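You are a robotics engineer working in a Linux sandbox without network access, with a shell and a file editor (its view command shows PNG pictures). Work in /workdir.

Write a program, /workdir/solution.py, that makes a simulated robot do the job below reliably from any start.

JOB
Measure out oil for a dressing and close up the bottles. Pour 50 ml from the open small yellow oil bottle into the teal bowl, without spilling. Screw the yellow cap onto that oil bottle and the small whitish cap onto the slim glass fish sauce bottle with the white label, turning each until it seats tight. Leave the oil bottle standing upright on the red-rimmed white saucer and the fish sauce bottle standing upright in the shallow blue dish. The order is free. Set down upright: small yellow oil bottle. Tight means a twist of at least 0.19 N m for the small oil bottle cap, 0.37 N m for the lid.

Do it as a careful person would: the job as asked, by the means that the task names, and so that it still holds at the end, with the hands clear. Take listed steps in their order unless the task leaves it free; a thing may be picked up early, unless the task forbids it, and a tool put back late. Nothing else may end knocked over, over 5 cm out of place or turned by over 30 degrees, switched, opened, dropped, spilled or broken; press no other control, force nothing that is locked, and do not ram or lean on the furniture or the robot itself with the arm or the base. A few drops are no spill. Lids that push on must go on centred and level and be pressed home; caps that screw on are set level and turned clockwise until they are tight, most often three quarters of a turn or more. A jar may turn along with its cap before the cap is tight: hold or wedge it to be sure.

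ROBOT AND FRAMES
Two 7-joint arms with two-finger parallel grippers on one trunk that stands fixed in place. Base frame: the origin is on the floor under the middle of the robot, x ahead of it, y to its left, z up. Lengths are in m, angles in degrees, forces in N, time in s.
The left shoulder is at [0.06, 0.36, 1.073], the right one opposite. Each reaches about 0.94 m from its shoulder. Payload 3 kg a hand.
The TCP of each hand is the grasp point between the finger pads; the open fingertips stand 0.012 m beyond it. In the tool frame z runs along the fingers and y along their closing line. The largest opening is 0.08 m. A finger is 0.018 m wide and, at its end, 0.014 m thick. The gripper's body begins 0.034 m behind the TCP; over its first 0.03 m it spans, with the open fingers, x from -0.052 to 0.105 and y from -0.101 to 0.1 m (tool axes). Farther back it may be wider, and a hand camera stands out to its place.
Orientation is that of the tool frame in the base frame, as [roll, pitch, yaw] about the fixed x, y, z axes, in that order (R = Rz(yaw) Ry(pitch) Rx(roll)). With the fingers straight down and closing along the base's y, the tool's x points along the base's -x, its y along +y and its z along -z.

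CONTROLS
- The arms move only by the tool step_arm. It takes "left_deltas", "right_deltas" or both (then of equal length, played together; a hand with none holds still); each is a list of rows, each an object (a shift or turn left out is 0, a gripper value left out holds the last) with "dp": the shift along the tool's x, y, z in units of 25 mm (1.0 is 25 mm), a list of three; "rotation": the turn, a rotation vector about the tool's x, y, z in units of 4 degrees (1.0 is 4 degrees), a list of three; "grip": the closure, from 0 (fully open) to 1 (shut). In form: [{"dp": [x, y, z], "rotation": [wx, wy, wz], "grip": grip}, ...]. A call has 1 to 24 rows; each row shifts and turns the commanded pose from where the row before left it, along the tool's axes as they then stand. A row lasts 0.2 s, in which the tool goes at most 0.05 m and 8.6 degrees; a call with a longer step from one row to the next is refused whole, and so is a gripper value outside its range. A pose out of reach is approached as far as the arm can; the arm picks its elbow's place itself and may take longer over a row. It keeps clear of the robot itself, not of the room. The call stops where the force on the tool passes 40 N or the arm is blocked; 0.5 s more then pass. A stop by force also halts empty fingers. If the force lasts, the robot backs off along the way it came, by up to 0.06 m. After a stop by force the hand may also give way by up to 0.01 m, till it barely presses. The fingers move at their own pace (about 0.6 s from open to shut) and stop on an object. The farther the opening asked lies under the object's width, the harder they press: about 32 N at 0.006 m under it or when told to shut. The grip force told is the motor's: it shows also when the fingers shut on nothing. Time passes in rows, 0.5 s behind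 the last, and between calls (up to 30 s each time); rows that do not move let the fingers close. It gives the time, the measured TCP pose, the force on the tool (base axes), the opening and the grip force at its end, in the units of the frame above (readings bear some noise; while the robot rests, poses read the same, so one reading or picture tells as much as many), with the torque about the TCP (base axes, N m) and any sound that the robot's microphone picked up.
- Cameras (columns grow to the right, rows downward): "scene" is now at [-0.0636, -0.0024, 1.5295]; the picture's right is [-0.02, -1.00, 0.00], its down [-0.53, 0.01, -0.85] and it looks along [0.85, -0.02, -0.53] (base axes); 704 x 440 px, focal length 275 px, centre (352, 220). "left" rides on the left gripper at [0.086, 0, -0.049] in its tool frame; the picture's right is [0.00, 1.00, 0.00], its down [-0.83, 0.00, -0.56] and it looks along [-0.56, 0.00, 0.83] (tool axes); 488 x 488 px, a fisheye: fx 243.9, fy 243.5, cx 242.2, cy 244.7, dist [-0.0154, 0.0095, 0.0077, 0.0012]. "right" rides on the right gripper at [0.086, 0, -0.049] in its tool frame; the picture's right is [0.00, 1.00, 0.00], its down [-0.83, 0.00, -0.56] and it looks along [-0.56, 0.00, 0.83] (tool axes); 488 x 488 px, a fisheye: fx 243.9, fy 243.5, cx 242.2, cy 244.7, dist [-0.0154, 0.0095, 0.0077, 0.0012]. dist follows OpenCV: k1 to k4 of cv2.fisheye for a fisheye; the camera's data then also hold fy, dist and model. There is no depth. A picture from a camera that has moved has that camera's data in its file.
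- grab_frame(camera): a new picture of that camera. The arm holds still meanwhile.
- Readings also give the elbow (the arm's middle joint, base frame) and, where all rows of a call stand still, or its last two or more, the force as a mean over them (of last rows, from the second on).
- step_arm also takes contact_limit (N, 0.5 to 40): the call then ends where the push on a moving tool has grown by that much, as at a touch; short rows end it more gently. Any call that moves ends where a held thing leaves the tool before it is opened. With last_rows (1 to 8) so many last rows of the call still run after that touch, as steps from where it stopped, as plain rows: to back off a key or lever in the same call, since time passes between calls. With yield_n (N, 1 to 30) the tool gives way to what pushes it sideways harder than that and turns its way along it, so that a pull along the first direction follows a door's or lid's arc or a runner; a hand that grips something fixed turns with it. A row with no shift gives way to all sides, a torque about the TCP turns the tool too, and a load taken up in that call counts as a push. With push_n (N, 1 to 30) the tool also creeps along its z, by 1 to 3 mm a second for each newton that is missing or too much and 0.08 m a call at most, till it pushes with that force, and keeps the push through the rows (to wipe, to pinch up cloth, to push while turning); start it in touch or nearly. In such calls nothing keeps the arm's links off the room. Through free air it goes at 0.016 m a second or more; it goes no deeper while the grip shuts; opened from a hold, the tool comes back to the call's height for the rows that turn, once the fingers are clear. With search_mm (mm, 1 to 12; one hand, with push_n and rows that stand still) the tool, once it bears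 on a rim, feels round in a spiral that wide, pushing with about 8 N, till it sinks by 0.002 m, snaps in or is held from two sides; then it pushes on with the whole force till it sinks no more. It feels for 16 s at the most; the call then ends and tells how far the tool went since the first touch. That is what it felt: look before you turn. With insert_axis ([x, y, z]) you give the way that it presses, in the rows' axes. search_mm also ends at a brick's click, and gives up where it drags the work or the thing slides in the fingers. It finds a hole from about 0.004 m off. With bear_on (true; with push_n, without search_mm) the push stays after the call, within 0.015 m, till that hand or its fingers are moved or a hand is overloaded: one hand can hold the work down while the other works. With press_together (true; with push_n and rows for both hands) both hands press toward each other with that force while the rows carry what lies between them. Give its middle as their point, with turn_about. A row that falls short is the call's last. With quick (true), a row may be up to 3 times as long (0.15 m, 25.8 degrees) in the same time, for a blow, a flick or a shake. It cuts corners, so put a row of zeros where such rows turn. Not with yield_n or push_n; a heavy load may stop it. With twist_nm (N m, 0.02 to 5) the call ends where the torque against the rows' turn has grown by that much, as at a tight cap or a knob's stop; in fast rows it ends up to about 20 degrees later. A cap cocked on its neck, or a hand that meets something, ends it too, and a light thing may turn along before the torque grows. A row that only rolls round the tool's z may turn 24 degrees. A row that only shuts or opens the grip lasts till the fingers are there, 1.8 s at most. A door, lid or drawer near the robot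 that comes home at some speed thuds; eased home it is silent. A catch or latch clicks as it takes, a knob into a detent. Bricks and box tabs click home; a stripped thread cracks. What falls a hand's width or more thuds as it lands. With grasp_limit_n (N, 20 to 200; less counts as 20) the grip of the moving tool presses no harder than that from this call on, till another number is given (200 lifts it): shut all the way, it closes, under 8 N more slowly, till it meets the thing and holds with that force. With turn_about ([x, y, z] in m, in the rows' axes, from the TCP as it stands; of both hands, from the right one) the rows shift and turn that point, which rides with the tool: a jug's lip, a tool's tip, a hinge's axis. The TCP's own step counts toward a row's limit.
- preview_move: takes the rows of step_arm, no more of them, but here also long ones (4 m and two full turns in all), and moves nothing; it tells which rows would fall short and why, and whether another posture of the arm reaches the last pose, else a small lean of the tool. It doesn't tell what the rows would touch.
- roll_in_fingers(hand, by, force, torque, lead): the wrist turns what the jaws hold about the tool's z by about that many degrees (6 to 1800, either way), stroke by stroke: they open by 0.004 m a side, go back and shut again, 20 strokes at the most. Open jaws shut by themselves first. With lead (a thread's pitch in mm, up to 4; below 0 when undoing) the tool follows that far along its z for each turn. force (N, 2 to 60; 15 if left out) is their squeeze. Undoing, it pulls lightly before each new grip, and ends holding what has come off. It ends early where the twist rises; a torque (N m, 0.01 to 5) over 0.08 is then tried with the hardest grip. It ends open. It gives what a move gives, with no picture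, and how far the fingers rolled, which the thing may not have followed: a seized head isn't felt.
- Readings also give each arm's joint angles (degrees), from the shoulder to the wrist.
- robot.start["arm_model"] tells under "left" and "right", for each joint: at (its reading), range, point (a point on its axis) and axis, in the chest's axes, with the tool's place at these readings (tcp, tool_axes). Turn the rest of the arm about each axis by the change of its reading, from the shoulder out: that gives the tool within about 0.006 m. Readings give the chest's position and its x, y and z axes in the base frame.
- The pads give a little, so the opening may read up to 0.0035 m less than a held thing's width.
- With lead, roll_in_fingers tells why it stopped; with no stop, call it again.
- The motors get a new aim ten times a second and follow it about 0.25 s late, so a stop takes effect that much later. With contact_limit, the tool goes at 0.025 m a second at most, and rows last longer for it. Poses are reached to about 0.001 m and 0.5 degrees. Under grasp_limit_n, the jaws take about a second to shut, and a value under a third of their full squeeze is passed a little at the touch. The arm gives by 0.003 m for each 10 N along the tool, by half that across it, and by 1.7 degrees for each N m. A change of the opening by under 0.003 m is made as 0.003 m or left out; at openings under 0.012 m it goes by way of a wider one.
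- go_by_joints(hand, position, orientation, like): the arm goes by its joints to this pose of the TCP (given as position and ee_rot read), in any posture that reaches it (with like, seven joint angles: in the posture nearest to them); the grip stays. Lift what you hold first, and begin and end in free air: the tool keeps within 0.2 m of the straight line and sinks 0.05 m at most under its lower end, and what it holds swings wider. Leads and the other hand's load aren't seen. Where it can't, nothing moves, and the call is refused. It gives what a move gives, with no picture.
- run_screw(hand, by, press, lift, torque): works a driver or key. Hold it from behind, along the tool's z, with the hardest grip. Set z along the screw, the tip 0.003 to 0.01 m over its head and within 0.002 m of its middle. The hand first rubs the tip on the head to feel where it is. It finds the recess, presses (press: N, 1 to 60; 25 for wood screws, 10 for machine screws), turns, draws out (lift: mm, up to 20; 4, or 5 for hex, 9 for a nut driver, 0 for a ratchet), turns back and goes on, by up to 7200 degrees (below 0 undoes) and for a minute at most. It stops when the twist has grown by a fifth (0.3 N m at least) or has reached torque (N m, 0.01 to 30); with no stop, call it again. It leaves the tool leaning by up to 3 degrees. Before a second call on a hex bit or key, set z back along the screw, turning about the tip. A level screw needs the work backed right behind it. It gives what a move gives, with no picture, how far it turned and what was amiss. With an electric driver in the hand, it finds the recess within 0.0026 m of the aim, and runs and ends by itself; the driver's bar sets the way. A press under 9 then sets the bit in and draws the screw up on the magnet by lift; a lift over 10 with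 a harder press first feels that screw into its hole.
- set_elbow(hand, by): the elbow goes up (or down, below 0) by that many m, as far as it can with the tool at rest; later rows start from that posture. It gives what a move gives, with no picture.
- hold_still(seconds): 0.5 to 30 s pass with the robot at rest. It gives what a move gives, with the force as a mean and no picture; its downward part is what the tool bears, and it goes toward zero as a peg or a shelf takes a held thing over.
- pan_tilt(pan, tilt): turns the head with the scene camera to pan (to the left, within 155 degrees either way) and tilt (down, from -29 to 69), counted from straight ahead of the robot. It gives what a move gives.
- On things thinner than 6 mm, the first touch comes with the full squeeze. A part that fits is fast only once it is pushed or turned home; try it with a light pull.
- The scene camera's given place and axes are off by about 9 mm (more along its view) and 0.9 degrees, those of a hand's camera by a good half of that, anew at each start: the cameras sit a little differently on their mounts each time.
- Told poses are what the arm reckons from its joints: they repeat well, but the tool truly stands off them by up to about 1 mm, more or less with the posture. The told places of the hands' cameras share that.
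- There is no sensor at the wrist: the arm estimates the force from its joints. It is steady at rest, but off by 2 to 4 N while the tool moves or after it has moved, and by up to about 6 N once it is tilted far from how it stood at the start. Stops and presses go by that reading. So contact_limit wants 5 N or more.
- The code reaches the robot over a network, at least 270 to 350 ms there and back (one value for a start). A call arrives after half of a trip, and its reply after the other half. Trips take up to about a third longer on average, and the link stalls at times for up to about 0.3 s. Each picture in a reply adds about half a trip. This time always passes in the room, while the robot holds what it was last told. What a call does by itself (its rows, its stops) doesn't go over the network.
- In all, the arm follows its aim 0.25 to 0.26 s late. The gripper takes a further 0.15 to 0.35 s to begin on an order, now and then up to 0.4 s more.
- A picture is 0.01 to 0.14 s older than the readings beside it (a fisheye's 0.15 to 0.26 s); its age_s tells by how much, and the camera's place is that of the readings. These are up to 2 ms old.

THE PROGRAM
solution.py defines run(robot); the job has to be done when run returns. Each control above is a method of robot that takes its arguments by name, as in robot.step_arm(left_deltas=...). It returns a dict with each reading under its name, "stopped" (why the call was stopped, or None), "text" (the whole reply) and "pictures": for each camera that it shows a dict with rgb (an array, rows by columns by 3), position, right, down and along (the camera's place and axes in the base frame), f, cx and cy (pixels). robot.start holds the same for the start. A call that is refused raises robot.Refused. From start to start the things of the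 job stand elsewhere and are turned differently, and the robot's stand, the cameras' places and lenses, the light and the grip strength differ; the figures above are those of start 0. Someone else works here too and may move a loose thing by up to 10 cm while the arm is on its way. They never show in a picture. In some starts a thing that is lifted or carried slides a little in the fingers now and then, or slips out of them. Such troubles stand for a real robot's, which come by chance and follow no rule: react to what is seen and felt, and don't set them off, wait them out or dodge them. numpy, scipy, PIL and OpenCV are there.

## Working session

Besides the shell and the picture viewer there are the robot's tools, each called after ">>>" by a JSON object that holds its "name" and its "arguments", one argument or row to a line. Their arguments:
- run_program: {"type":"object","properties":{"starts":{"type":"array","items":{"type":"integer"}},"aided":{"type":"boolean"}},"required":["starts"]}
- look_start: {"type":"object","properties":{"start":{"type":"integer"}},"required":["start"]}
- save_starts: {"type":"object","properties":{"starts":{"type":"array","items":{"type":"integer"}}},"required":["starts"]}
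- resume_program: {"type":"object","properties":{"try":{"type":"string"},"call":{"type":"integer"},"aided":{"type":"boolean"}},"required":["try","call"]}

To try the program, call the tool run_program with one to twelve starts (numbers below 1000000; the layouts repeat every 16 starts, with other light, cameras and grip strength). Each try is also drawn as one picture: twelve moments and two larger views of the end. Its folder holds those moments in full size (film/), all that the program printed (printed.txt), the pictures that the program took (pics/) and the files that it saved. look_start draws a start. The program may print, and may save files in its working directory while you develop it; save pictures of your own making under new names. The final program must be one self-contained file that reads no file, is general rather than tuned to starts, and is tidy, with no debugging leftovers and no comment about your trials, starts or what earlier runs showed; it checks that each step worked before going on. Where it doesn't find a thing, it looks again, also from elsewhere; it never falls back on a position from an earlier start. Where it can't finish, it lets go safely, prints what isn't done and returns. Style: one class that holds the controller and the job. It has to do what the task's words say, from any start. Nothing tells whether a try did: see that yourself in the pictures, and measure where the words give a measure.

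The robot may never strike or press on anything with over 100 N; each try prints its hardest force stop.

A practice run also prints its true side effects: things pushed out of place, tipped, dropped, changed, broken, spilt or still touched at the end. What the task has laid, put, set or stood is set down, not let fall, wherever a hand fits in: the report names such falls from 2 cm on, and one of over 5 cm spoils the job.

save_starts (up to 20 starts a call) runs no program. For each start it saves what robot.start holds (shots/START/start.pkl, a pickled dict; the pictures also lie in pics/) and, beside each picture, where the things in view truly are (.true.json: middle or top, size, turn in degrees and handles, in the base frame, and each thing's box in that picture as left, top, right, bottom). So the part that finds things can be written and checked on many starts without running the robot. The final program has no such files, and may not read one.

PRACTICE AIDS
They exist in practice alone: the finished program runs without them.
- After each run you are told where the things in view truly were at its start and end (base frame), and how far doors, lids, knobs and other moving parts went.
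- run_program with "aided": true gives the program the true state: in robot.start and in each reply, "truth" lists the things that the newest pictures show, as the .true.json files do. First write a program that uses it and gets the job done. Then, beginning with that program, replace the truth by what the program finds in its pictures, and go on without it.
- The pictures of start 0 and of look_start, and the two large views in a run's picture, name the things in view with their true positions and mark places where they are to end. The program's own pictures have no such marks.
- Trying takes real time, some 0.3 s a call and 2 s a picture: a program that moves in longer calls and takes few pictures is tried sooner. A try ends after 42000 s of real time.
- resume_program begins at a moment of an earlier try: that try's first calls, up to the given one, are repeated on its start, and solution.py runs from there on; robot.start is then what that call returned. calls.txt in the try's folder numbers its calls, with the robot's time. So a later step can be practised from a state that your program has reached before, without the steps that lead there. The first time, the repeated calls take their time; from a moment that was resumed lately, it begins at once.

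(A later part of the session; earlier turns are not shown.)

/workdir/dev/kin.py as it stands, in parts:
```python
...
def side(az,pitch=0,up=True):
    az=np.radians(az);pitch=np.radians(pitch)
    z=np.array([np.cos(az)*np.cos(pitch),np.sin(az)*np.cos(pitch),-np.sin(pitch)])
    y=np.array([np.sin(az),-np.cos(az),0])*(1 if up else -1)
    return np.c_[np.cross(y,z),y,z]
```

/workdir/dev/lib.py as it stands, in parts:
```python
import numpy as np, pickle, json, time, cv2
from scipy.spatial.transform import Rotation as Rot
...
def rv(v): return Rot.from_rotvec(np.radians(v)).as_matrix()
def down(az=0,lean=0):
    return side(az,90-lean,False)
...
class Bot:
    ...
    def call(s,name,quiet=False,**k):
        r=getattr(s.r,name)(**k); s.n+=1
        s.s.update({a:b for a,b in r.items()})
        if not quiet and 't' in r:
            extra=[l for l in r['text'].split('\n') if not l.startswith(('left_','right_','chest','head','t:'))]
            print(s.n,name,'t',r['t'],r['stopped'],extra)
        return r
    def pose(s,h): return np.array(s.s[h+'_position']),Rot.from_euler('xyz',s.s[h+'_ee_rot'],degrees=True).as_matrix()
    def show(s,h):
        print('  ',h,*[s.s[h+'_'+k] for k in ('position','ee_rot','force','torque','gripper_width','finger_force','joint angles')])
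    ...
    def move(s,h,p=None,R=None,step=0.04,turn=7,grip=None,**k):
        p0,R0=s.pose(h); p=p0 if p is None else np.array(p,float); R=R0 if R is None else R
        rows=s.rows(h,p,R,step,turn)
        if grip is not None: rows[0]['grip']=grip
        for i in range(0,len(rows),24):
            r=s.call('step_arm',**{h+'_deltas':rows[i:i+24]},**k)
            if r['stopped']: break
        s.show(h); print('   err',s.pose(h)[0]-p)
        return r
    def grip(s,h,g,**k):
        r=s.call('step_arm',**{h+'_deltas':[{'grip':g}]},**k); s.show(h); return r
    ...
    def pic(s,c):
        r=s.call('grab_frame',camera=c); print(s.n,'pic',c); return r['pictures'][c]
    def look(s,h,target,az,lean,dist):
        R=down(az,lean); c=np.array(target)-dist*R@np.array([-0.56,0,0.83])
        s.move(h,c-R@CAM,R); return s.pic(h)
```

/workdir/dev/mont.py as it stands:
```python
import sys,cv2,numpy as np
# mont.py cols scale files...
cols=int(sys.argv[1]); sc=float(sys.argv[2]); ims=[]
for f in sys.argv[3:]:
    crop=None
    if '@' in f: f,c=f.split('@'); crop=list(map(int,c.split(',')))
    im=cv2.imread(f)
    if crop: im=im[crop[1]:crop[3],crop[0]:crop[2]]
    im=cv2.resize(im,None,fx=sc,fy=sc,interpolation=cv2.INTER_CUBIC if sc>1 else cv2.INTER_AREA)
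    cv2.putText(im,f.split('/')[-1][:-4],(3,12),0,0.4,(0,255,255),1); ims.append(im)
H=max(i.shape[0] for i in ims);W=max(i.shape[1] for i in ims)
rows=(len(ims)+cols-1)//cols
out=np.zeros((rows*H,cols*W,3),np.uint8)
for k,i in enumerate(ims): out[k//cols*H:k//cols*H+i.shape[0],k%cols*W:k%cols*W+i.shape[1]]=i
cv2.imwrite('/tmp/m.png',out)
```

>>> {"name": "run_program", "arguments": {
  "starts": [0]
}}

```text
start 0: the program ran to its end; ended at 89 s after 57 calls; force stops 0; side effects: small oil is still touched; picture: runs/004_start0/film.png
truly, at the start (base frame, m): fish sauce bottle middle [0.726, -0.148, 1.004], turned 133.0 degrees; shallow dish middle [0.702, -0.275, 0.935], turned -84.0 degrees; small oil bottle middle [0.784, 0.139, 1.043], turned -130.0 degrees; cheese bowl middle [0.815, -0.03, 0.948], turned -95.0 degrees; saucer middle [0.757, 0.45, 0.927], turned -124.0 degrees; lid middle [0.635, -0.15, 0.929], turned -95.0 degrees
truly, at the end (base frame, m): fish sauce bottle middle [0.726, -0.148, 1.004], turned 133.0 degrees; shallow dish middle [0.702, -0.275, 0.935], turned -84.0 degrees; small oil bottle middle [0.783, 0.14, 1.045], turned -132.0 degrees; cheese bowl middle [0.815, -0.03, 0.948], turned -95.0 degrees; saucer middle [0.757, 0.45, 0.927], turned -124.0 degrees; small oil bottle cap middle [0.702, 0.175, 0.927], turned -95.0 degrees; lid middle [0.635, -0.15, 0.929], turned -95.0 degrees; tall plastic tub middle [1.023, 0.058, 1.056], turned -95.0 degrees; annatto tub middle [1.027, -0.139, 1.163], turned -95.0 degrees; tall tub lid middle [1.023, 0.058, 1.196], turned -95.0 degrees; annatto tub lid middle [1.027, -0.139, 1.191], turned -95.0 degrees; storage box middle [1.019, -0.233, 1.025],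 turned -95.0 degrees; storage box lid middle [1.019, -0.233, 1.134], turned -95.0 degrees; colander middle [0.836, 0.094, 0.606], turned -95.0 degrees
out the tool's z of: [360.0, 0.0]"]
   left [0.7367, 0.1055, 1.0142] [-179.9, -21.9, -60.1] [1.9, -0.5, -7.0] [0.19, 0.26, -0.03] 0.0587 29.4 [33.2, 27.1, -17.4, 95.3, 31.4, 45.9, 119.0]
   err [ 0.003  -0.0053  0.0112]
46 pic right
47 hold_still t 72.0 None []
   left [0.7367, 0.1055, 1.0142] [-179.9, -21.9, -60.1] [1.8, -0.6, -7.1] [0.19, 0.26, -0.02] 0.0587 29.1 [33.2, 27.1, -17.4, 95.3, 31.4, 45.9, 119.0]
48 pic right
tilt 60
49 step_arm t 74.0 None ["left joints allow a turn about the tool's z of: [360.0, -10.0]"]
   left [0.741, 0.0989, 1.0246] [179.8, -30.0, -60.0] [1.2, 0.6, -4.3] [0.0, 0.17, -0.06] 0.0587 28.8 [30.1, 25.5, -13.6, 97.6, 40.3, 41.0, 111.7]
   err [ 0.0002  0.0003 -0.    ]
tilt 30
50 step_arm t 77.1 None ["left joints allow a turn about the tool's z of: [270.0, -50.0]"]
   left [0.7397, 0.101, 1.047] [-179.6, -59.9, -60.4] [2.8, 1.4, -6.1] [-0.03, 0.11, -0.3] 0.0587 29.4 [16.7, 21.2, 0.1, 104.8, 86.7, 36.3, 68.6]
   err [ 0.0004 -0.0002  0.0004]
tilt 0
51 step_arm t 80.1 None ["left joints allow a turn about the tool's z of: [250.0, -80.0]"]
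   left [0.7424, 0.0959, 1.0394] [35.7, -89.5, 84.4] [4.3, 2.4, -6.1] [0.04, 0.0, -0.41] 0.0587 30.1 [7.5, 26.3, 4.9, 108.4, 121.5, 60.6, 36.2]
   err [-0.0001  0.0003 -0.0006]
52 step_arm t 81.7 None ["left joints allow a turn about the tool's z of: [250.0, -80.0]"]
   left [0.7822, 0.142, 1.0403] [40.8, -89.6, 79.3] [3.4, 2.8, -5.8] [-0.1, -0.07, -0.27] 0.0587 28.8 [4.5, 30.8, 2.7, 101.4, 116.2, 63.0, 41.2]
   err [ 0.0002 -0.0005  0.0003]
53 step_arm t 83.6 None ["left joints allow a turn about the tool's z of: [250.0, -80.0]"]
   left [0.7814, 0.1427, 1.0201] [41.2, -89.6, 78.8] [3.8, 3.1, -5.9] [0.25, 0.04, -0.37] 0.0587 29.4 [4.2, 32.6, 2.8, 101.4, 116.8, 63.9, 39.3]
   err [-0.0006  0.0002  0.0001]
54 step_arm t 85.0 None ["right joints allow a turn about the tool's z of: [120.0, -240.0]"]
   right [0.6517, 0.0459, 1.1416] [-179.7, 40.0, -145.0] [-0.2, -0.4, 0.2] [0.03, 0.1, 0.08] 0.0799 0.2 [24.2, 11.7, 10.7, 108.8, -4.8, 19.8, 2.8]
   err [ 0.0008  0.0001 -0.0006]
55 pic right
56 step_arm t 87.8 None ['right hand out of reach, approached as far as the arm can: row 6 (row 6: the arm is stretched; short by 0.013 m and 3.0 degrees)', "right joints allow a turn about the tool's z of: [130.0, -200.0]"]
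   right [0.783, -0.0383, 1.0624] [-180.0, 2.9, -145.2] [-0.2, -1.5, -0.6] [0.1, -0.12, 0.13] 0.0799 0.1 [21.6, 57.9, 6.8, 30.7, -5.2, 88.7, -9.7]
   err [-0.0107  0.0066  0.0054]
57 pic right
```

```bash
cd /workdir/runs/004_start0; sed -e 's/"left joints allow[^"]*"//; s/"right joints allow[^"]*"//' printed.txt | grep -v -E 'err|pic' | cut -c1-210 | head -70; ls pics/*.png | tr '\n' ' '
```

```text
1 go_by_joints t 3.3 None []
   left [0.7217, 0.2468, 1.2197] [-16.1, -90.0, 136.3] [2.6, 3.8, -1.2] [-0.03, -0.18, -0.29] 0.0799 0.1 [-14.9, 6.5, 12.3, 112.2, 102.8, 65.3, 58.3]
2 step_arm t 6.0 None []
   left [0.7424, 0.2113, 1.0213] [-22.4, -90.0, 142.5] [3.4, 2.5, -0.9] [0.26, -0.03, -0.33] 0.0799 0.1 [-12.2, 26.8, 13.4, 111.5, 109.5, 66.2, 36.7]
4 step_arm t 9.3 None []
   right [0.6507, 0.0459, 1.1416] [-180.0, 39.8, -145.0] [1.0, 2.0, -2.1] [0.01, -0.02, -0.02] 0.0799 0.1 [24.1, 11.6, 10.7, 108.8, -4.1, 20.0, 2.2]
6 step_arm t 13.0 None []
   left [0.782, 0.1425, 1.0183] [-23.2, -90.0, 143.3] [4.4, 2.4, -1.4] [0.06, 0.05, -0.44] 0.0799 0.0 [-6.4, 33.8, 15.7, 100.7, 112.3, 58.8, 37.3]
9 step_arm t 16.4 None []
   left [0.7823, 0.143, 1.0187] [109.5, -90.0, 10.7] [3.1, 2.9, -0.6] [0.05, 0.18, -0.45] 0.0589 29.6 [-6.4, 33.9, 15.7, 100.7, 112.3, 58.8, 37.4]
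10 hold_still t 18.2 None []
   left [0.7823, 0.1427, 1.0186] [114.1, -89.8, 6.0] [4.0, 4.0, -0.8] [0.09, 0.09, -0.49] 0.0589 29.7 [-6.4, 33.8, 15.7, 100.7, 112.3, 58.7, 37.5]
12 step_arm t 20.4 None []
   left [0.7822, 0.1423, 1.0492] [133.6, -89.9, -13.5] [4.6, 2.6, -6.8] [0.01, -0.02, -0.54] 0.0587 29.0 [-6.5, 30.8, 16.0, 101.1, 111.7, 57.6, 40.2]
13 hold_still t 22.2 None []
   left [0.7821, 0.1421, 1.0494] [125.0, -90.0, -4.9] [4.6, 2.5, -6.8] [0.02, -0.03, -0.51] 0.0587 29.5 [-6.5, 30.8, 16.0, 101.0, 111.7, 57.7, 40.2]
15 step_arm t 24.2 None []
   right [0.6968, -0.0429, 1.1208] [179.9, 29.8, -159.8] [-1.3, 1.0, -1.6] [0.02, -0.06, -0.08] 0.0799 0.0 [22.4, 13.5, 4.7, 104.0, -7.6, 33.1, 11.7]
tilt 0
17 step_arm t 26.3 None []
   left [0.7424, 0.0957, 1.0402] [122.1, -89.9, -2.4] [5.1, 3.1, -6.4] [0.12, 0.08, -0.43] 0.0587 29.4 [-4.6, 27.4, 18.8, 107.7, 117.5, 56.0, 34.5]
tilt 20
18 step_arm t 28.5 None []
   left [0.7403, 0.1003, 1.0479] [-179.0, -70.2, -61.0] [3.5, 1.1, -6.6] [-0.01, -0.13, -0.37] 0.0587 28.8 [0.8, 22.6, 16.5, 105.9, 98.4, 38.1, 53.9]
tilt 40
19 step_arm t 30.8 None []
   left [0.7393, 0.0996, 1.0425] [179.7, -49.9, -59.5] [2.3, -0.1, -4.5] [0.18, 0.25, -0.25] 0.0587 29.6 [9.4, 21.7, 10.1, 104.1, 65.1, 30.5, 86.4]
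tilt 55
20 step_arm t 32.8 None []
   left [0.7441, 0.0927, 1.0298] [179.8, -34.8, -59.9] [2.3, 1.8, -5.7] [0.04, 0.37, -0.29] 0.0587 29.4 [17.8, 24.5, 1.1, 99.1, 39.6, 35.6, 110.3]
tilt 62
21 step_arm t 35.0 None []
   left [0.7401, 0.1016, 1.0217] [179.9, -28.0, -59.9] [1.6, 0.6, -4.8] [-0.03, 0.21, -0.07] 0.0587 29.4 [20.7, 25.0, -2.6, 97.9, 31.1, 39.6, 117.4]
23 hold_still t 38.3 None []
   left [0.74, 0.1014, 1.0219] [179.9, -28.1, -59.9] [1.7, 0.7, -4.8] [-0.03, 0.23, -0.07] 0.0587 29.5 [20.7, 24.9, -2.6, 97.9, 31.2, 39.6, 117.4]
tilt 65
25 step_arm t 40.4 None []
   left [0.7375, 0.1031, 1.019] [-179.9, -25.1, -59.9] [0.4, -0.5, -6.1] [0.08, 0.09, 0.03] 0.0587 29.6 [24.1, 25.3, -6.6, 97.1, 29.2, 41.9, 119.4]
27 hold_still t 43.8 None []
   left [0.7376, 0.1032, 1.0191] [-179.9, -25.1, -59.9] [0.3, -0.5, -6.2] [0.07, 0.09, 0.03] 0.0587 29.3 [24.1, 25.3, -6.5, 97.1, 29.2, 41.9, 119.4]
tilt 68
29 step_arm t 45.9 None []
   left [0.7363, 0.1061, 1.0137] [180.0, -21.8, -60.0] [1.4, -0.2, -5.9] [0.21, 0.18, -0.03] 0.0587 29.5 [33.2, 27.1, -17.4, 95.4, 31.4, 45.9, 119.0]
31 hold_still t 49.2 None []
   left [0.7367, 0.1054, 1.0143] [-179.9, -21.9, -60.1] [1.9, -0.5, -7.1] [0.18, 0.28, -0.02] 0.0587 29.7 [33.2, 27.1, -17.4, 95.3, 31.4, 45.9, 119.0]
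tilt 70
33 step_arm t 51.1 None []
   left [0.7367, 0.1055, 1.0143] [-179.9, -21.9, -60.1] [1.9, -0.5, -7.0] [0.18, 0.27, -0.03] 0.0587 29.6 [33.2, 27.1, -17.4, 95.3, 31.4, 45.9, 119.0]
35 hold_still t 54.4 None []
   left [0.7367, 0.1055, 1.0143] [-179.9, -21.9, -60.1] [1.9, -0.6, -7.1] [0.19, 0.27, -0.03] 0.0587 28.9 [33.2, 27.1, -17.4, 95.3, 31.4, 45.9, 119.0]
tilt 72
37 step_arm t 56.5 None []
   left [0.7367, 0.1055, 1.0143] [-179.9, -21.9, -60.1] [1.9, -0.5, -7.1] [0.17, 0.27, -0.03] 0.0587 29.8 [33.2, 27.1, -17.4, 95.3, 31.4, 45.9, 119.0]
39 hold_still t 59.8 None []
   left [0.7367, 0.1055, 1.0143] [-179.9, -21.9, -60.1] [1.9, -0.5, -7.1] [0.19, 0.27, -0.02] 0.0587 29.2 [33.2, 27.1, -17.4, 95.3, 31.4, 45.9, 119.0]
tilt 74
41 step_arm t 62.3 None []
   left [0.7367, 0.1055, 1.0142] [-179.9, -21.9, -60.1] [1.9, -0.5, -7.0] [0.19, 0.26, -0.03] 0.0587 29.2 [33.2, 27.1, -17.4, 95.3, 31.4, 45.9, 119.0]
43 hold_still t 65.7 None []
   left [0.7367, 0.1055, 1.0143] [-179.9, -21.9, -60.1] [1.9, -0.6, -7.0] [0.19, 0.27, -0.03] 0.0587 29.2 [33.2, 27.1, -17.4, 95.3, 31.4, 45.9, 119.0]
tilt 76
45 step_arm t 68.6 None []
   left [0.7367, 0.1055, 1.0142] [-179.9, -21.9, -60.1] [1.9, -0.5, -7.0] [0.19, 0.26, -0.03] 0.0587 29.4 [33.2, 27.1, -17.4, 95.3, 31.4, 45.9, 119.0]
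47 hold_still t 72.0 None []
   left [0.7367, 0.1055, 1.0142] [-179.9, -21.9, -60.1] [1.8, -0.6, -7.1] [0.19, 0.26, -0.02] 0.0587 29.1 [33.2, 27.1, -17.4, 95.3, 31.4, 45.9, 119.0]
tilt 60
49 step_arm t 74.0 None []
   left [0.741, 0.0989, 1.0246] [179.8, -30.0, -60.0] [1.2, 0.6, -4.3] [0.0, 0.17, -0.06] 0.0587 28.8 [30.1, 25.5, -13.6, 97.6, 40.3, 41.0, 111.7]
pics/000_left.png pics/000_right.png pics/000_scene.png pics/004_left.png pics/006_right.png pics/009_right.png pics/010_left.png pics/014_right.png pics/017_right.png pics/020_right.png pics/027_right.png pics/030_right.png pics/032_right.png pics/035_right.png pics/037_right.png pics/040_right.png pics/042_right.png pics/045_right.png pics/047_right.png pics/050_right.png pics/052_right.png pics/055_right.png pics/057_right.png pics/060_right.png pics/069_right.png pics/071_right.png 
```

```bash
cd /workdir/runs/004_start0/pics; python3 /workdir/dev/mont.py 4 1 004_left.png 010_left.png 009_right.png 014_right.png 020_right.png 027_right.png 060_right.png 069_right.png
```

```text
(no output)
```

View /tmp/m.png

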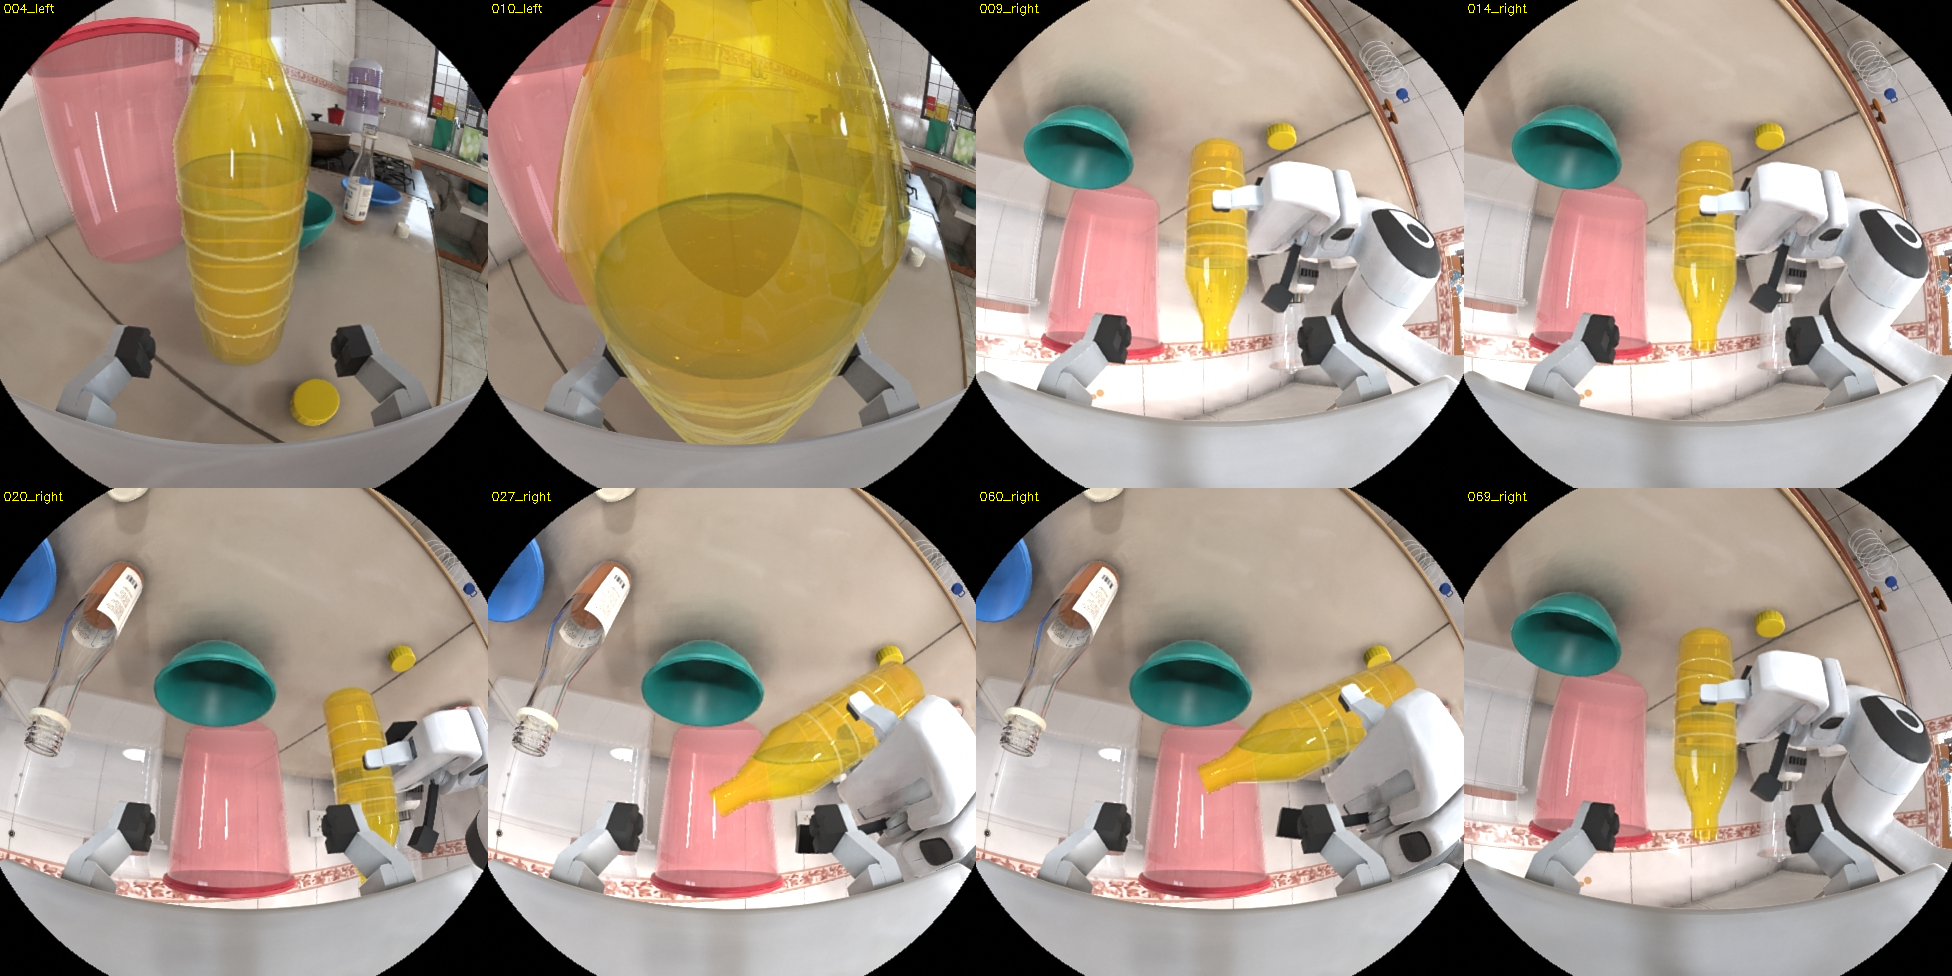

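```bash
cd /workdir && python3 - <<'EOF'
import re
s=open('dev/lib.py').read()
s=s.replace("if not l.startswith(('left_','right_','chest','head','t:'))]","if not l.startswith(('left_','right_','chest','head','t:')) and 'joints allow' not in l]")
s=s.replace("import numpy as np,","import warnings; warnings.simplefilter('ignore')\nimport numpy as np,")
s=s.replace("        s.show(h); print('   err',s.pose(h)[0]-p)\n","        s.show(h)\n")
open('dev/lib.py','w').write(s)
EOF
cat > solution.py <<'EOF'
import sys
sys.path.insert(0,'/workdir/dev')
from lib import *
def run(robot):
    b=Bot(robot)
    b.call('hold_still',seconds=0.5)
    oil=np.array([0.784,0.139,0.92]); bowl=np.array([0.815,-0.03,0.92])
    R=side(-50); z=R[:,2]; g=oil+[0,0,0.10]-0.004*z
    b.pic('left')
    b.look('right',bowl+[0,0.03,0.05],20,15,0.22)
    mouth=np.array([0.146,0,0.004])
    d=np.array([np.cos(np.radians(-85)),np.sin(np.radians(-85)),0])
    axis=np.cross([0,0,1],d)
    for t in (0,20,40,55,65,70,73,75,76,77,78,79,80,81,70,40,0):
        Rt=rv(axis*t)@R
        m=bowl-d*(0.025+max(0,55-t)*0.0022)+[0,0,0.02+0.246*np.cos(np.radians(t))+0.036*np.sin(np.radians(t))]
        print('tilt',t)
        b.move('left',m-Rt@mouth,Rt,step=0.02,turn=3 if t<62 else 1)
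        if t>=73:
            b.pic('right')
            b.call('hold_still',seconds=2); b.pic('right')
            if t in (77,80): b.pic('left')
    b.pic('left')
    b.move('left',g+[0,0,0.02],step=0.02)
    b.move('left',g,step=0.005)
    b.pic('left')
    b.look('right',oil+[0,0,0.13],35,40,0.27)
    b.look('right',bowl+[0,0,0.02],25,10,0.2)
EOF
```

```text
(no output)
```

>>> {"name": "resume_program", "arguments": {
  "try": "004_start0",
  "call": 13
}}

```text
start 0: the program ran to its end; ended at 102 s after 55 calls; force stops 0; side effects: small oil is still touched; picture: runs/005_start0/film.png
truly, at the start (base frame, m): fish sauce bottle middle [0.726, -0.148, 1.004], turned 133.0 degrees; shallow dish middle [0.702, -0.275, 0.935], turned -84.0 degrees; small oil bottle middle [0.784, 0.139, 1.043], turned -130.0 degrees; cheese bowl middle [0.815, -0.03, 0.948], turned -95.0 degrees; saucer middle [0.757, 0.45, 0.927], turned -124.0 degrees; lid middle [0.635, -0.15, 0.929], turned -95.0 degrees
truly, at the end (base frame, m): fish sauce bottle middle [0.726, -0.148, 1.004], turned 133.0 degrees; shallow dish middle [0.702, -0.275, 0.935], turned -84.0 degrees; small oil bottle middle [0.784, 0.14, 1.045], turned -122.0 degrees; cheese bowl middle [0.815, -0.03, 0.948], turned -95.0 degrees; saucer middle [0.757, 0.45, 0.927], turned -124.0 degrees; small oil bottle cap middle [0.702, 0.175, 0.927], turned -95.0 degrees; lid middle [0.635, -0.15, 0.929], turned -95.0 degrees; tall plastic tub middle [1.023, 0.058, 1.056], turned -95.0 degrees; tall tub lid middle [1.023, 0.058, 1.196], turned -95.0 degrees; storage box middle [1.019, -0.233, 1.025], turned -95.0 degrees; storage box lid middle [1.019, -0.233, 1.134], turned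 -95.0 degrees; colander middle [0.836, 0.094, 0.606], turned -95.0 degrees
3 step_arm t 56.6 None []
   left [0.7981, 0.1371, 1.0009] [-144.7, -13.1, -84.8] [2.4, 0.0, -5.7] [0.22, 0.26, -0.18] 0.0589 29.3 [42.1, 34.3, -26.7, 98.8, 31.2, 14.5, 96.0]
24 pic right
25 hold_still t 60.0 None []
26 pic right
27 pic left
tilt 78
28 step_arm t 62.2 None []
   left [0.7981, 0.1377, 0.9987] [-145.1, -12.1, -85.1] [0.9, 0.7, -5.4] [0.01, 0.17, -0.04] 0.0589 29.6 [42.6, 34.6, -27.4, 98.6, 30.3, 15.3, 96.2]
29 pic right
30 hold_still t 65.5 None []
31 pic right
tilt 79
32 step_arm t 67.2 None []
   left [0.798, 0.1384, 0.9972] [-145.0, -11.0, -85.1] [1.3, 1.3, -5.5] [-0.1, 0.1, -0.15] 0.0589 29.8 [43.5, 35.0, -28.5, 98.6, 29.4, 15.4, 97.0]
33 pic right
34 hold_still t 70.6 None []
35 pic right
tilt 80
36 step_arm t 72.3 None []
   left [0.7978, 0.1383, 0.9963] [-145.0, -10.3, -85.0] [0.3, 1.1, -5.3] [-0.1, 0.04, -0.22] 0.0589 29.4 [44.2, 35.3, -29.4, 98.6, 28.7, 15.6, 97.7]
37 pic right
38 hold_still t 75.6 None []
39 pic right
40 pic left
tilt 81
41 step_arm t 77.8 None []
   left [0.798, 0.1386, 0.9946] [-144.9, -8.9, -85.1] [0.7, -0.9, -6.4] [0.07, -0.05, -0.02] 0.0589 30.0 [45.4, 35.9, -30.9, 98.4, 27.4, 16.0, 98.6]
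42 pic right
43 hold_still t 81.2 None []
44 pic right
tilt 70
45 step_arm t 84.9 None []
   left [0.799, 0.1329, 1.0113] [-145.1, -19.7, -84.6] [1.7, 1.0, -5.6] [-0.18, 0.27, -0.09] 0.0589 29.6 [36.2, 32.1, -19.4, 98.5, 37.9, 13.7, 90.9]
tilt 40
46 step_arm t 87.9 None []
   left [0.7988, 0.124, 1.041] [-144.8, -49.9, -85.2] [2.4, 0.5, -5.8] [-0.04, 0.17, -0.13] 0.0589 30.1 [8.8, 29.0, 12.1, 95.3, 84.3, 16.3, 52.3]
tilt 0
47 step_arm t 91.5 None []
   left [0.7995, 0.1188, 1.0405] [87.7, -89.7, 42.4] [4.3, 3.2, -5.6] [0.14, -0.06, -0.36] 0.0587 29.4 [-7.8, 33.5, 23.3, 98.4, 123.8, 46.2, 30.4]
48 pic left
49 step_arm t 93.3 None []
   left [0.7813, 0.1415, 1.0401] [92.6, -89.7, 37.4] [4.1, 2.3, -5.7] [0.17, 0.0, -0.42] 0.0587 29.2 [-10.4, 29.9, 23.1, 104.2, 123.7, 49.2, 30.1]
50 step_arm t 95.1 None []
   left [0.782, 0.142, 1.0197] [98.1, -89.7, 32.0] [4.2, 1.8, -5.8] [0.21, 0.08, -0.15] 0.0587 29.4 [-10.3, 32.1, 22.8, 103.9, 124.0, 50.2, 28.3]
51 pic left
52 step_arm t 98.1 None []
   right [0.6509, 0.0465, 1.1407] [-179.8, 40.3, -144.8] [-0.7, 0.8, 0.0] [-0.02, -0.03, -0.02] 0.0799 0.1 [24.0, 11.7, 10.8, 109.1, -4.6, 19.2, 2.6]
53 pic right
54 step_arm t 101.2 None []
   right [0.7726, -0.0496, 1.0515] [179.9, 9.9, -155.4] [0.0, 0.8, -0.2] [-0.08, 0.0, 0.06] 0.0799 0.1 [19.7, 39.2, 5.8, 66.9, -3.8, 64.2, 0.6]
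55 pic right
```

```bash
cd /workdir/runs/005_start0/pics; ls *.png | tr '\n' ' '; python3 - <<'EOF'
import glob,cv2,numpy as np
fs=sorted(glob.glob('*_right.png'))
ims=[cv2.resize(cv2.imread(f)[::-1,::-1][110:330,130:370],None,fx=1.5,fy=1.5,interpolation=cv2.INTER_CUBIC) for f in fs]
for i,f in zip(ims,fs): cv2.putText(i,f[:3],(3,12),0,0.4,(0,0,0),1)
ims=ims[-20:]
while len(ims)%5: ims.append(ims[0]*0)
cv2.imwrite('/tmp/m.png',np.vstack([np.hstack(ims[i:i+5]) for i in range(0,len(ims),5)]))
EOF
```

```text
020_left.png 022_right.png 033_right.png 035_right.png 038_right.png 040_right.png 043_right.png 045_right.png 047_right.png 050_right.png 051_left.png 054_right.png 056_right.png 059_right.png 061_right.png 064_right.png 066_right.png 067_left.png 070_right.png 072_right.png 078_left.png 081_left.png 084_right.png 086_right.png 
```

View /tmp/m.png

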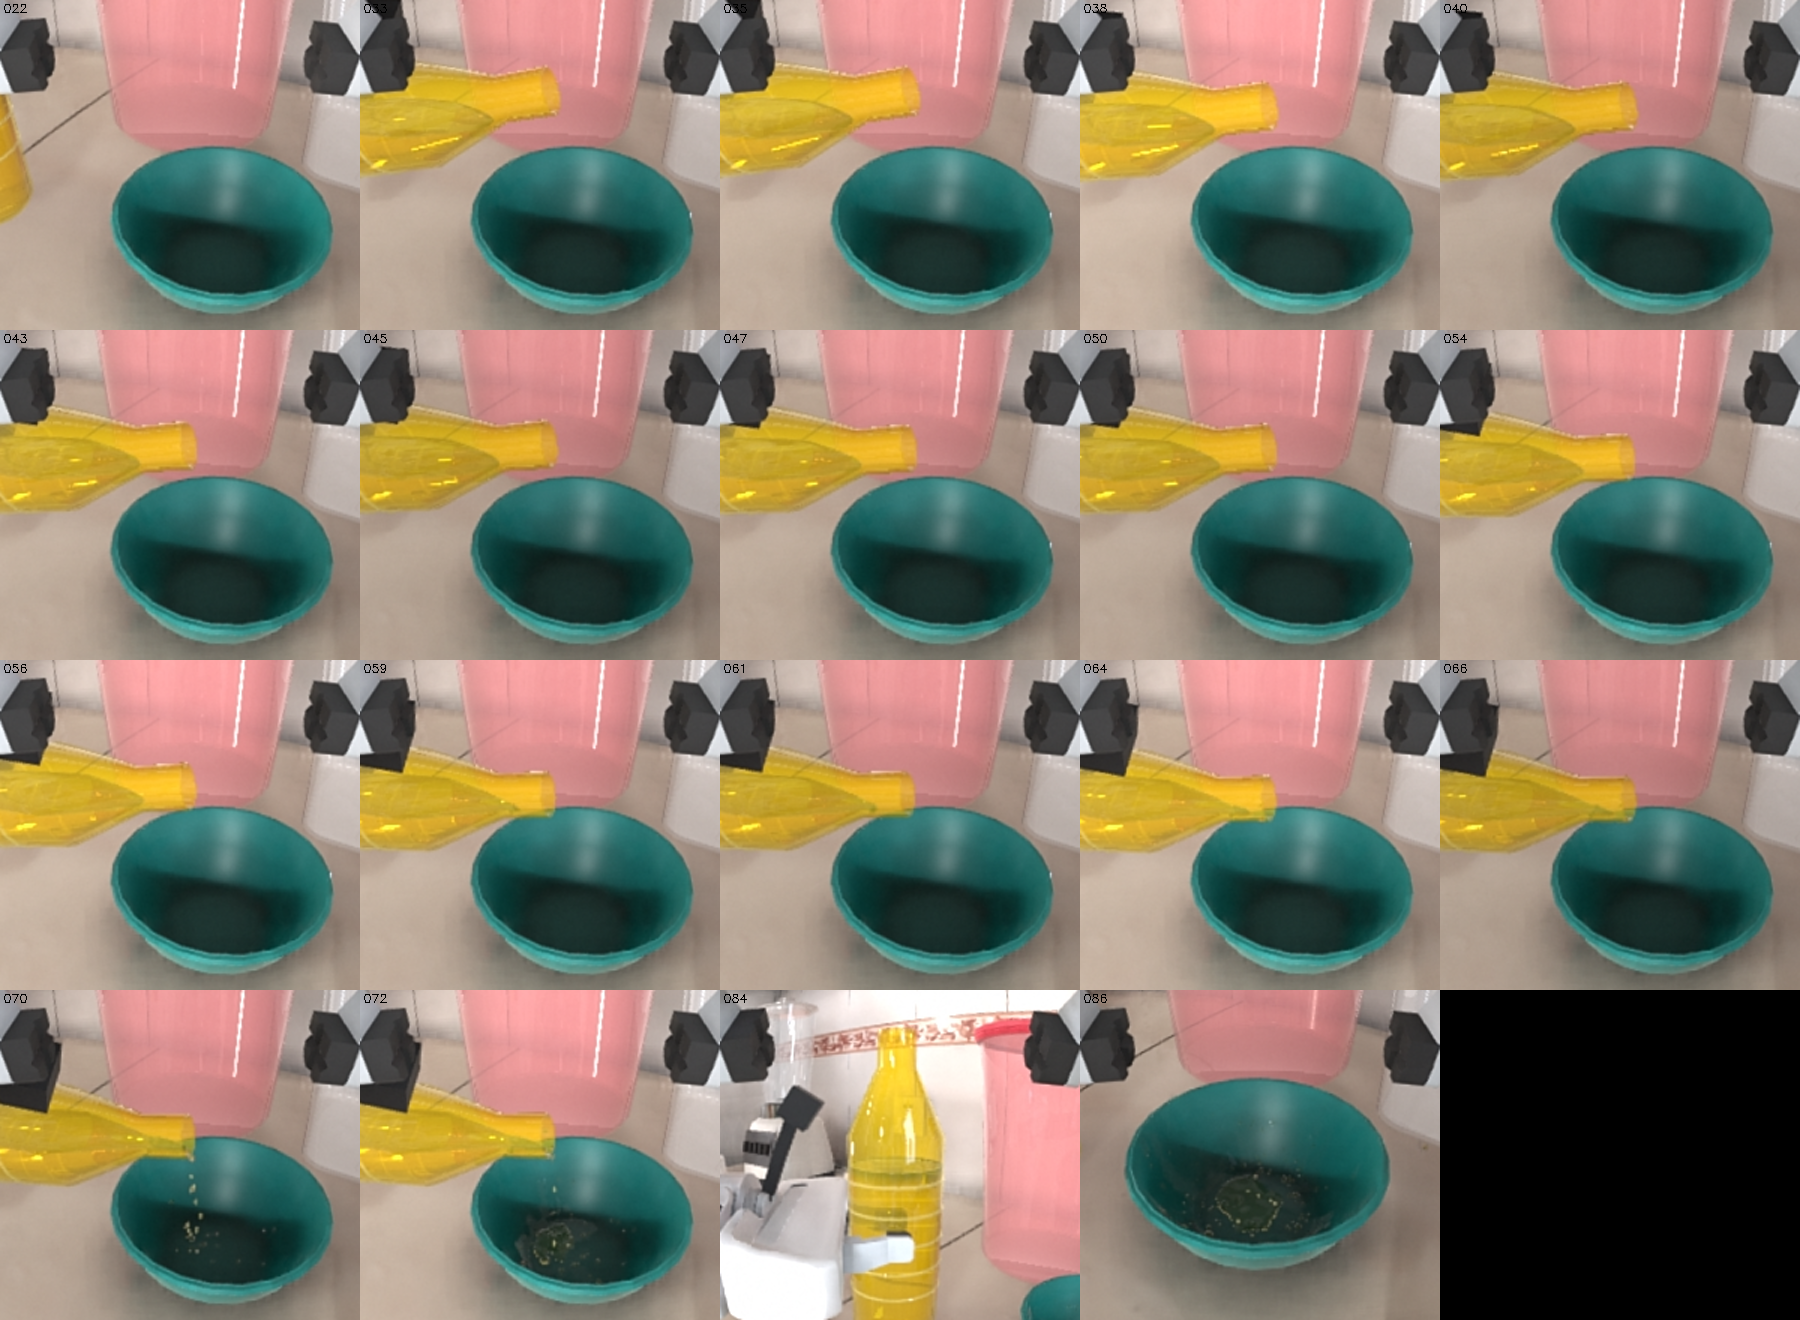

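```bash
cd /workdir/runs/005_start0/pics; ls -l --time-style=full-iso ../ ../../004_start0 /workdir/solution.py | awk '{print $7,$9}'; python3 /workdir/dev/mont.py 4 1 020_left.png 081_left.png 051_left.png 067_left.png
```

```text
14:22:16.581046565 /workdir/solution.py
 
 
 
00:00:00.000000000 calls.txt
15:14:09.532906766 film
00:00:00.000000000 film.png
15:11:07.918465173 pics
15:11:07.928914921 printed.txt
14:22:55.990839981 solution.py
 
 
 
00:00:00.000000000 calls.txt
14:19:50.553053123 film
00:00:00.000000000 film.png
14:18:51.896734182 pics
14:18:51.905055756 printed.txt
14:13:49.517698682 solution.py
```

View /tmp/m.png

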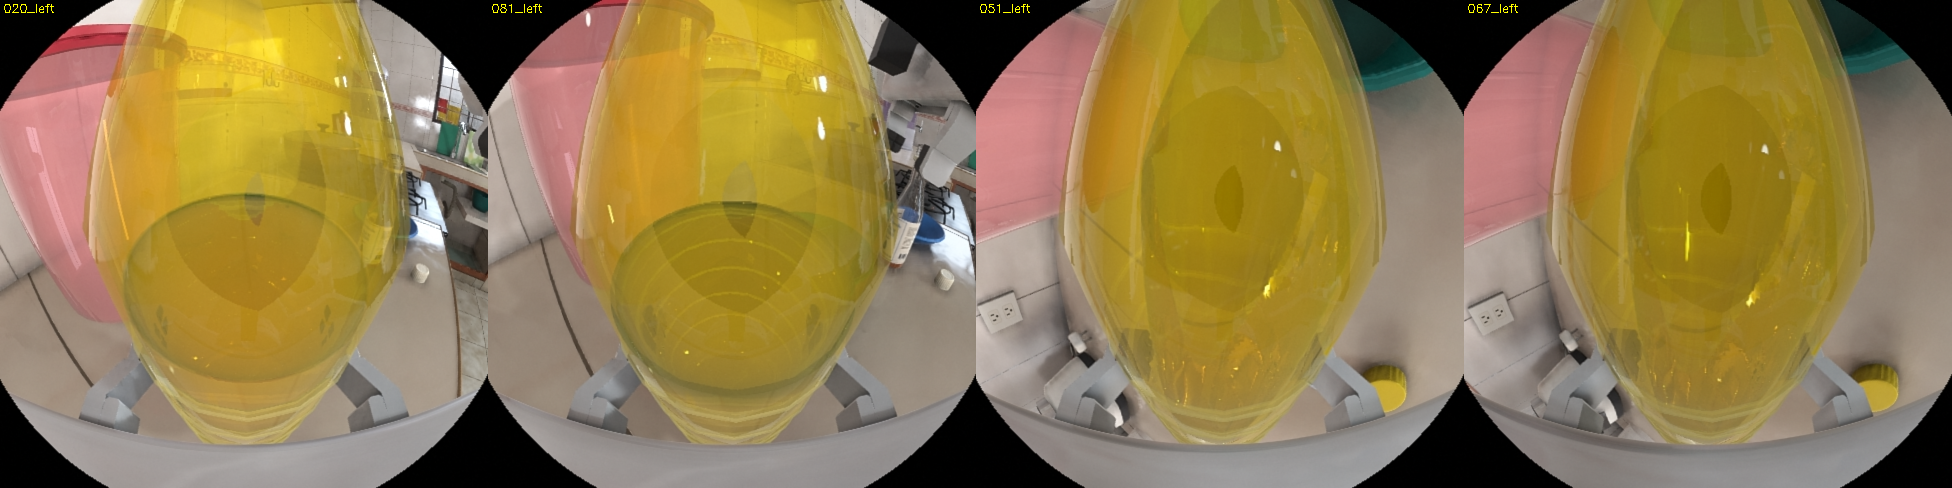

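```bash
cd /workdir/runs/005_start0/; ls -l --time-style=full-iso pics/*.png | awk '{print substr($7,1,8),$9}' | tr '\n' ';'; echo; ls -l --time-style=full-iso ../004_start0/pics/*.png | awk '{print substr($7,1,8),substr($9,20)}' | tr '\n' ';'; echo; cat calls.txt | tr '\n' ';'; ls film; ps aux | head -20
```

```text
00:00:00 pics/020_left.png;00:00:00 pics/022_right.png;00:00:00 pics/033_right.png;00:00:00 pics/035_right.png;00:00:00 pics/038_right.png;00:00:00 pics/040_right.png;00:00:00 pics/043_right.png;00:00:00 pics/045_right.png;00:00:00 pics/047_right.png;00:00:00 pics/050_right.png;00:00:00 pics/051_left.png;00:00:00 pics/054_right.png;00:00:00 pics/056_right.png;00:00:00 pics/059_right.png;00:00:00 pics/061_right.png;00:00:00 pics/064_right.png;00:00:00 pics/066_right.png;00:00:00 pics/067_left.png;00:00:00 pics/070_right.png;00:00:00 pics/072_right.png;00:00:00 pics/078_left.png;00:00:00 pics/081_left.png;00:00:00 pics/084_right.png;00:00:00 pics/086_right.png;
00:00:00 000_left.png;00:00:00 000_right.png;00:00:00 000_scene.png;00:00:00 004_left.png;00:00:00 006_right.png;00:00:00 009_right.png;00:00:00 010_left.png;00:00:00 014_right.png;00:00:00 017_right.png;00:00:00 020_right.png;00:00:00 027_right.png;00:00:00 030_right.png;00:00:00 032_right.png;00:00:00 035_right.png;00:00:00 037_right.png;00:00:00 040_right.png;00:00:00 042_right.png;00:00:00 045_right.png;00:00:00 047_right.png;00:00:00 050_right.png;00:00:00 052_right.png;00:00:00 055_right.png;00:00:00 057_right.png;00:00:00 060_right.png;00:00:00 069_right.png;00:00:00 071_right.png;
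1 3.3 s go_by_joints;2 6.0 s step_arm;3 6.3 s grab_frame;4 9.3 s step_arm;5 9.7 s grab_frame;6 13.0 s step_arm;7 13.3 s grab_frame;8 13.9 s grab_frame;9 16.4 s step_arm;10 18.2 s hold_still;11 18.6 s grab_frame;12 20.4 s step_arm;13 22.2 s hold_still;14 23.5 s hold_still;15 23.8 s grab_frame;16 26.6 s step_arm;17 26.9 s grab_frame;18 28.7 s step_arm;19 30.9 s step_arm;20 33.1 s step_arm;21 35.2 s step_arm;22 38.2 s step_arm;23 40.0 s step_arm;24 41.6 s step_arm;25 42.0 s grab_frame;26 45.0 s hold_still;27 45.3 s grab_frame;28 46.7 s step_arm;29 47.0 s grab_frame;30 50.0 s hold_still;31 50.4 s grab_frame;32 51.8 s step_arm;33 52.1 s grab_frame;34 55.1 s hold_still;35 55.4 s grab_frame;36 56.6 s step_arm;37 57.0 s grab_frame;38 60.0 s hold_still;39 60.3 s grab_frame;40 60.8 s grab_frame;41 62.2 s step_arm;42 62.5 s grab_frame;43 65.5 s hold_still;44 65.8 s grab_frame;45 67.2 s step_arm;46 67.6 s grab_frame;47 70.6 s hold_still;48 70.9 s grab_frame;49 72.3 s step_arm;50 72.6 s grab_frame;51 75.6 s hold_still;52 76.0 s grab_frame;53 76.4 s grab_frame;54 77.8 s step_arm;55 78.2 s grab_frame;56 81.2 s hold_still;57 81.5 s grab_frame;58 84.9 s step_arm;59 87.9 s step_arm;60 91.5 s step_arm;61 91.9 s grab_frame;62 93.3 s step_arm;63 95.1 s step_arm;64 95.4 s grab_frame;65 98.1 s step_arm;66 98.5 s grab_frame;67 101.2 s step_arm;68 101.6 s grab_frame;00_0s.png
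01_13s.png
02_18s.png
03_29s.png
04_42s.png
05_47s.png
06_57s.png
07_62s.png
08_72s.png
09_85s.png
10_92s.png
11_102s.png
USER       PID %CPU %MEM    VSZ   RSS TTY      STAT START   TIME COMMAND
root         1  0.2  0.3  65480 13188 ?        S<Ll 13:48   0:11 /process_api --firecracker-init --addr 0.0.0.0:2024 --max-ws-buffer-size 32768 --block-local-connections --log-vsock-port 5002 --control-vsock-port 5001 --listen-vsock-port 2024 --tcp-readiness-only --auth-required
root         2  0.0  0.0      0     0 ?        S    13:48   0:00 [kthreadd]
root         3  0.0  0.0      0     0 ?        S    13:48   0:00 [pool_workqueue_release]
root         4  0.0  0.0      0     0 ?        I<   13:48   0:00 [kworker/R-rcu_gp]
root         5  0.0  0.0      0     0 ?        I<   13:48   0:00 [kworker/R-sync_wq]
root         6  0.0  0.0      0     0 ?        I<   13:48   0:00 [kworker/R-kvfree_rcu_reclaim]
root         7  0.0  0.0      0     0 ?        I<   13:48   0:00 [kworker/R-slub_flushwq]
root         8  0.0  0.0      0     0 ?        I<   13:48   0:00 [kworker/R-netns]
root         9  0.0  0.0      0     0 ?        I    13:48   0:00 [kworker/0:0-cgroup_pidlist_destroy]
root        10  0.0  0.0      0     0 ?        I<   13:48   0:00 [kworker/0:0H-kblockd]
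root        13  0.0  0.0      0     0 ?        I<   13:48   0:00 [kworker/R-mm_percpu_wq]
root        14  0.0  0.0      0     0 ?        S    13:48   0:00 [ksoftirqd/0]
root        15  0.0  0.0      0     0 ?        I    13:48   0:00 [rcu_preempt]
root        16  0.0  0.0      0     0 ?        S    13:48   0:00 [rcu_exp_par_gp_kthread_worker/0]
root        17  0.0  0.0      0     0 ?        S    13:48   0:00 [rcu_exp_gp_kthread_worker]
root        18  0.0  0.0      0     0 ?        S    13:48   0:00 [migration/0]
root        19  0.0  0.0      0     0 ?        I<   13:48   0:00 [kworker/R-vmap_drain]
root        20  0.0  0.0      0     0 ?        I<   13:48   0:00 [kworker/R-vmap_drain_helpers]
root        21  0.0  0.0      0     0 ?        S    13:48   0:00 [cpuhp/0]
```

```bash
cd /workdir && python3 - <<'EOF'
s=open('dev/lib.py').read()
s=s.replace("        r=getattr(s.r,name)(**k); s.n+=1","        t0=time.time(); r=getattr(s.r,name)(**k); s.n+=1")
s=s.replace("print(s.n,name,'t',r['t'],r['stopped'],extra)","print(s.n,name,'t',r['t'],'wall %.1f'%(time.time()-t0),r['stopped'],extra)")
open('dev/lib.py','w').write(s)
EOF
cat > solution.py <<'EOF'
import sys
sys.path.insert(0,'/workdir/dev')
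from lib import *
def run(robot):
    b=Bot(robot); print(time.strftime('%X'))
    T={t['name']:np.array(t['centre']) for t in robot.start['truth']}
    oil=T['small oil bottle']
    case={0.787:4,0.817:6,0.603:7,0.665:12}[round(float(oil[0]),3)]
    if case in (4,6):
        h,o='right','left'; cap=T['lid']; bot=T['fish sauce bottle']; top=1.088; az=0; tq=0.5
        if case==4: az=70
    else:
        h,o='left','right'; cap=T['small oil bottle cap']; bot=oil; top=1.166; az=-80; tq=0.3
    R=down(az)
    b.move(h,[cap[0],cap[1],1.26],R)
    b.move(h,[cap[0],cap[1],0.97],R); b.pic(h)
    b.move(h,[cap[0],cap[1],0.934],R,step=0.01); b.pic(h)
    b.grip(h,1.0); b.pic(h)
    b.move(h,[cap[0],cap[1],top+0.05],R); b.pic(h)
    R=down(30 if h=='right' else 20)
    b.move(h,[bot[0],bot[1],top+0.035],R); b.pic(h)
    b.call('hold_still',seconds=0.5); b.show(h)
    b.move(h,[bot[0],bot[1],top-0.005],R,step=0.004,contact_limit=6); b.pic(h)
    if case in (4,7):
        for k in range(3):
            r=b.call('roll_in_fingers',hand=h,by=540,force=15,torque=tq,lead=3); b.show(h); b.pic(h)
    else:
        for k in range(3):
            r=b.call('step_arm',**{h+'_deltas':[{'rotation':[0,0,3]}]*5},push_n=8,twist_nm=tq); b.show(h)
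        b.pic(h)
        for k in range(2):
            r=b.call('roll_in_fingers',hand=h,by=540,force=25,torque=tq); b.show(h); b.pic(h)
    b.grip(h,0.0)
    b.move(h,b.pose(h)[0]+[0,0,0.03]); b.pic(h); print(time.strftime('%X'))
EOF
```

```text
(no output)
```

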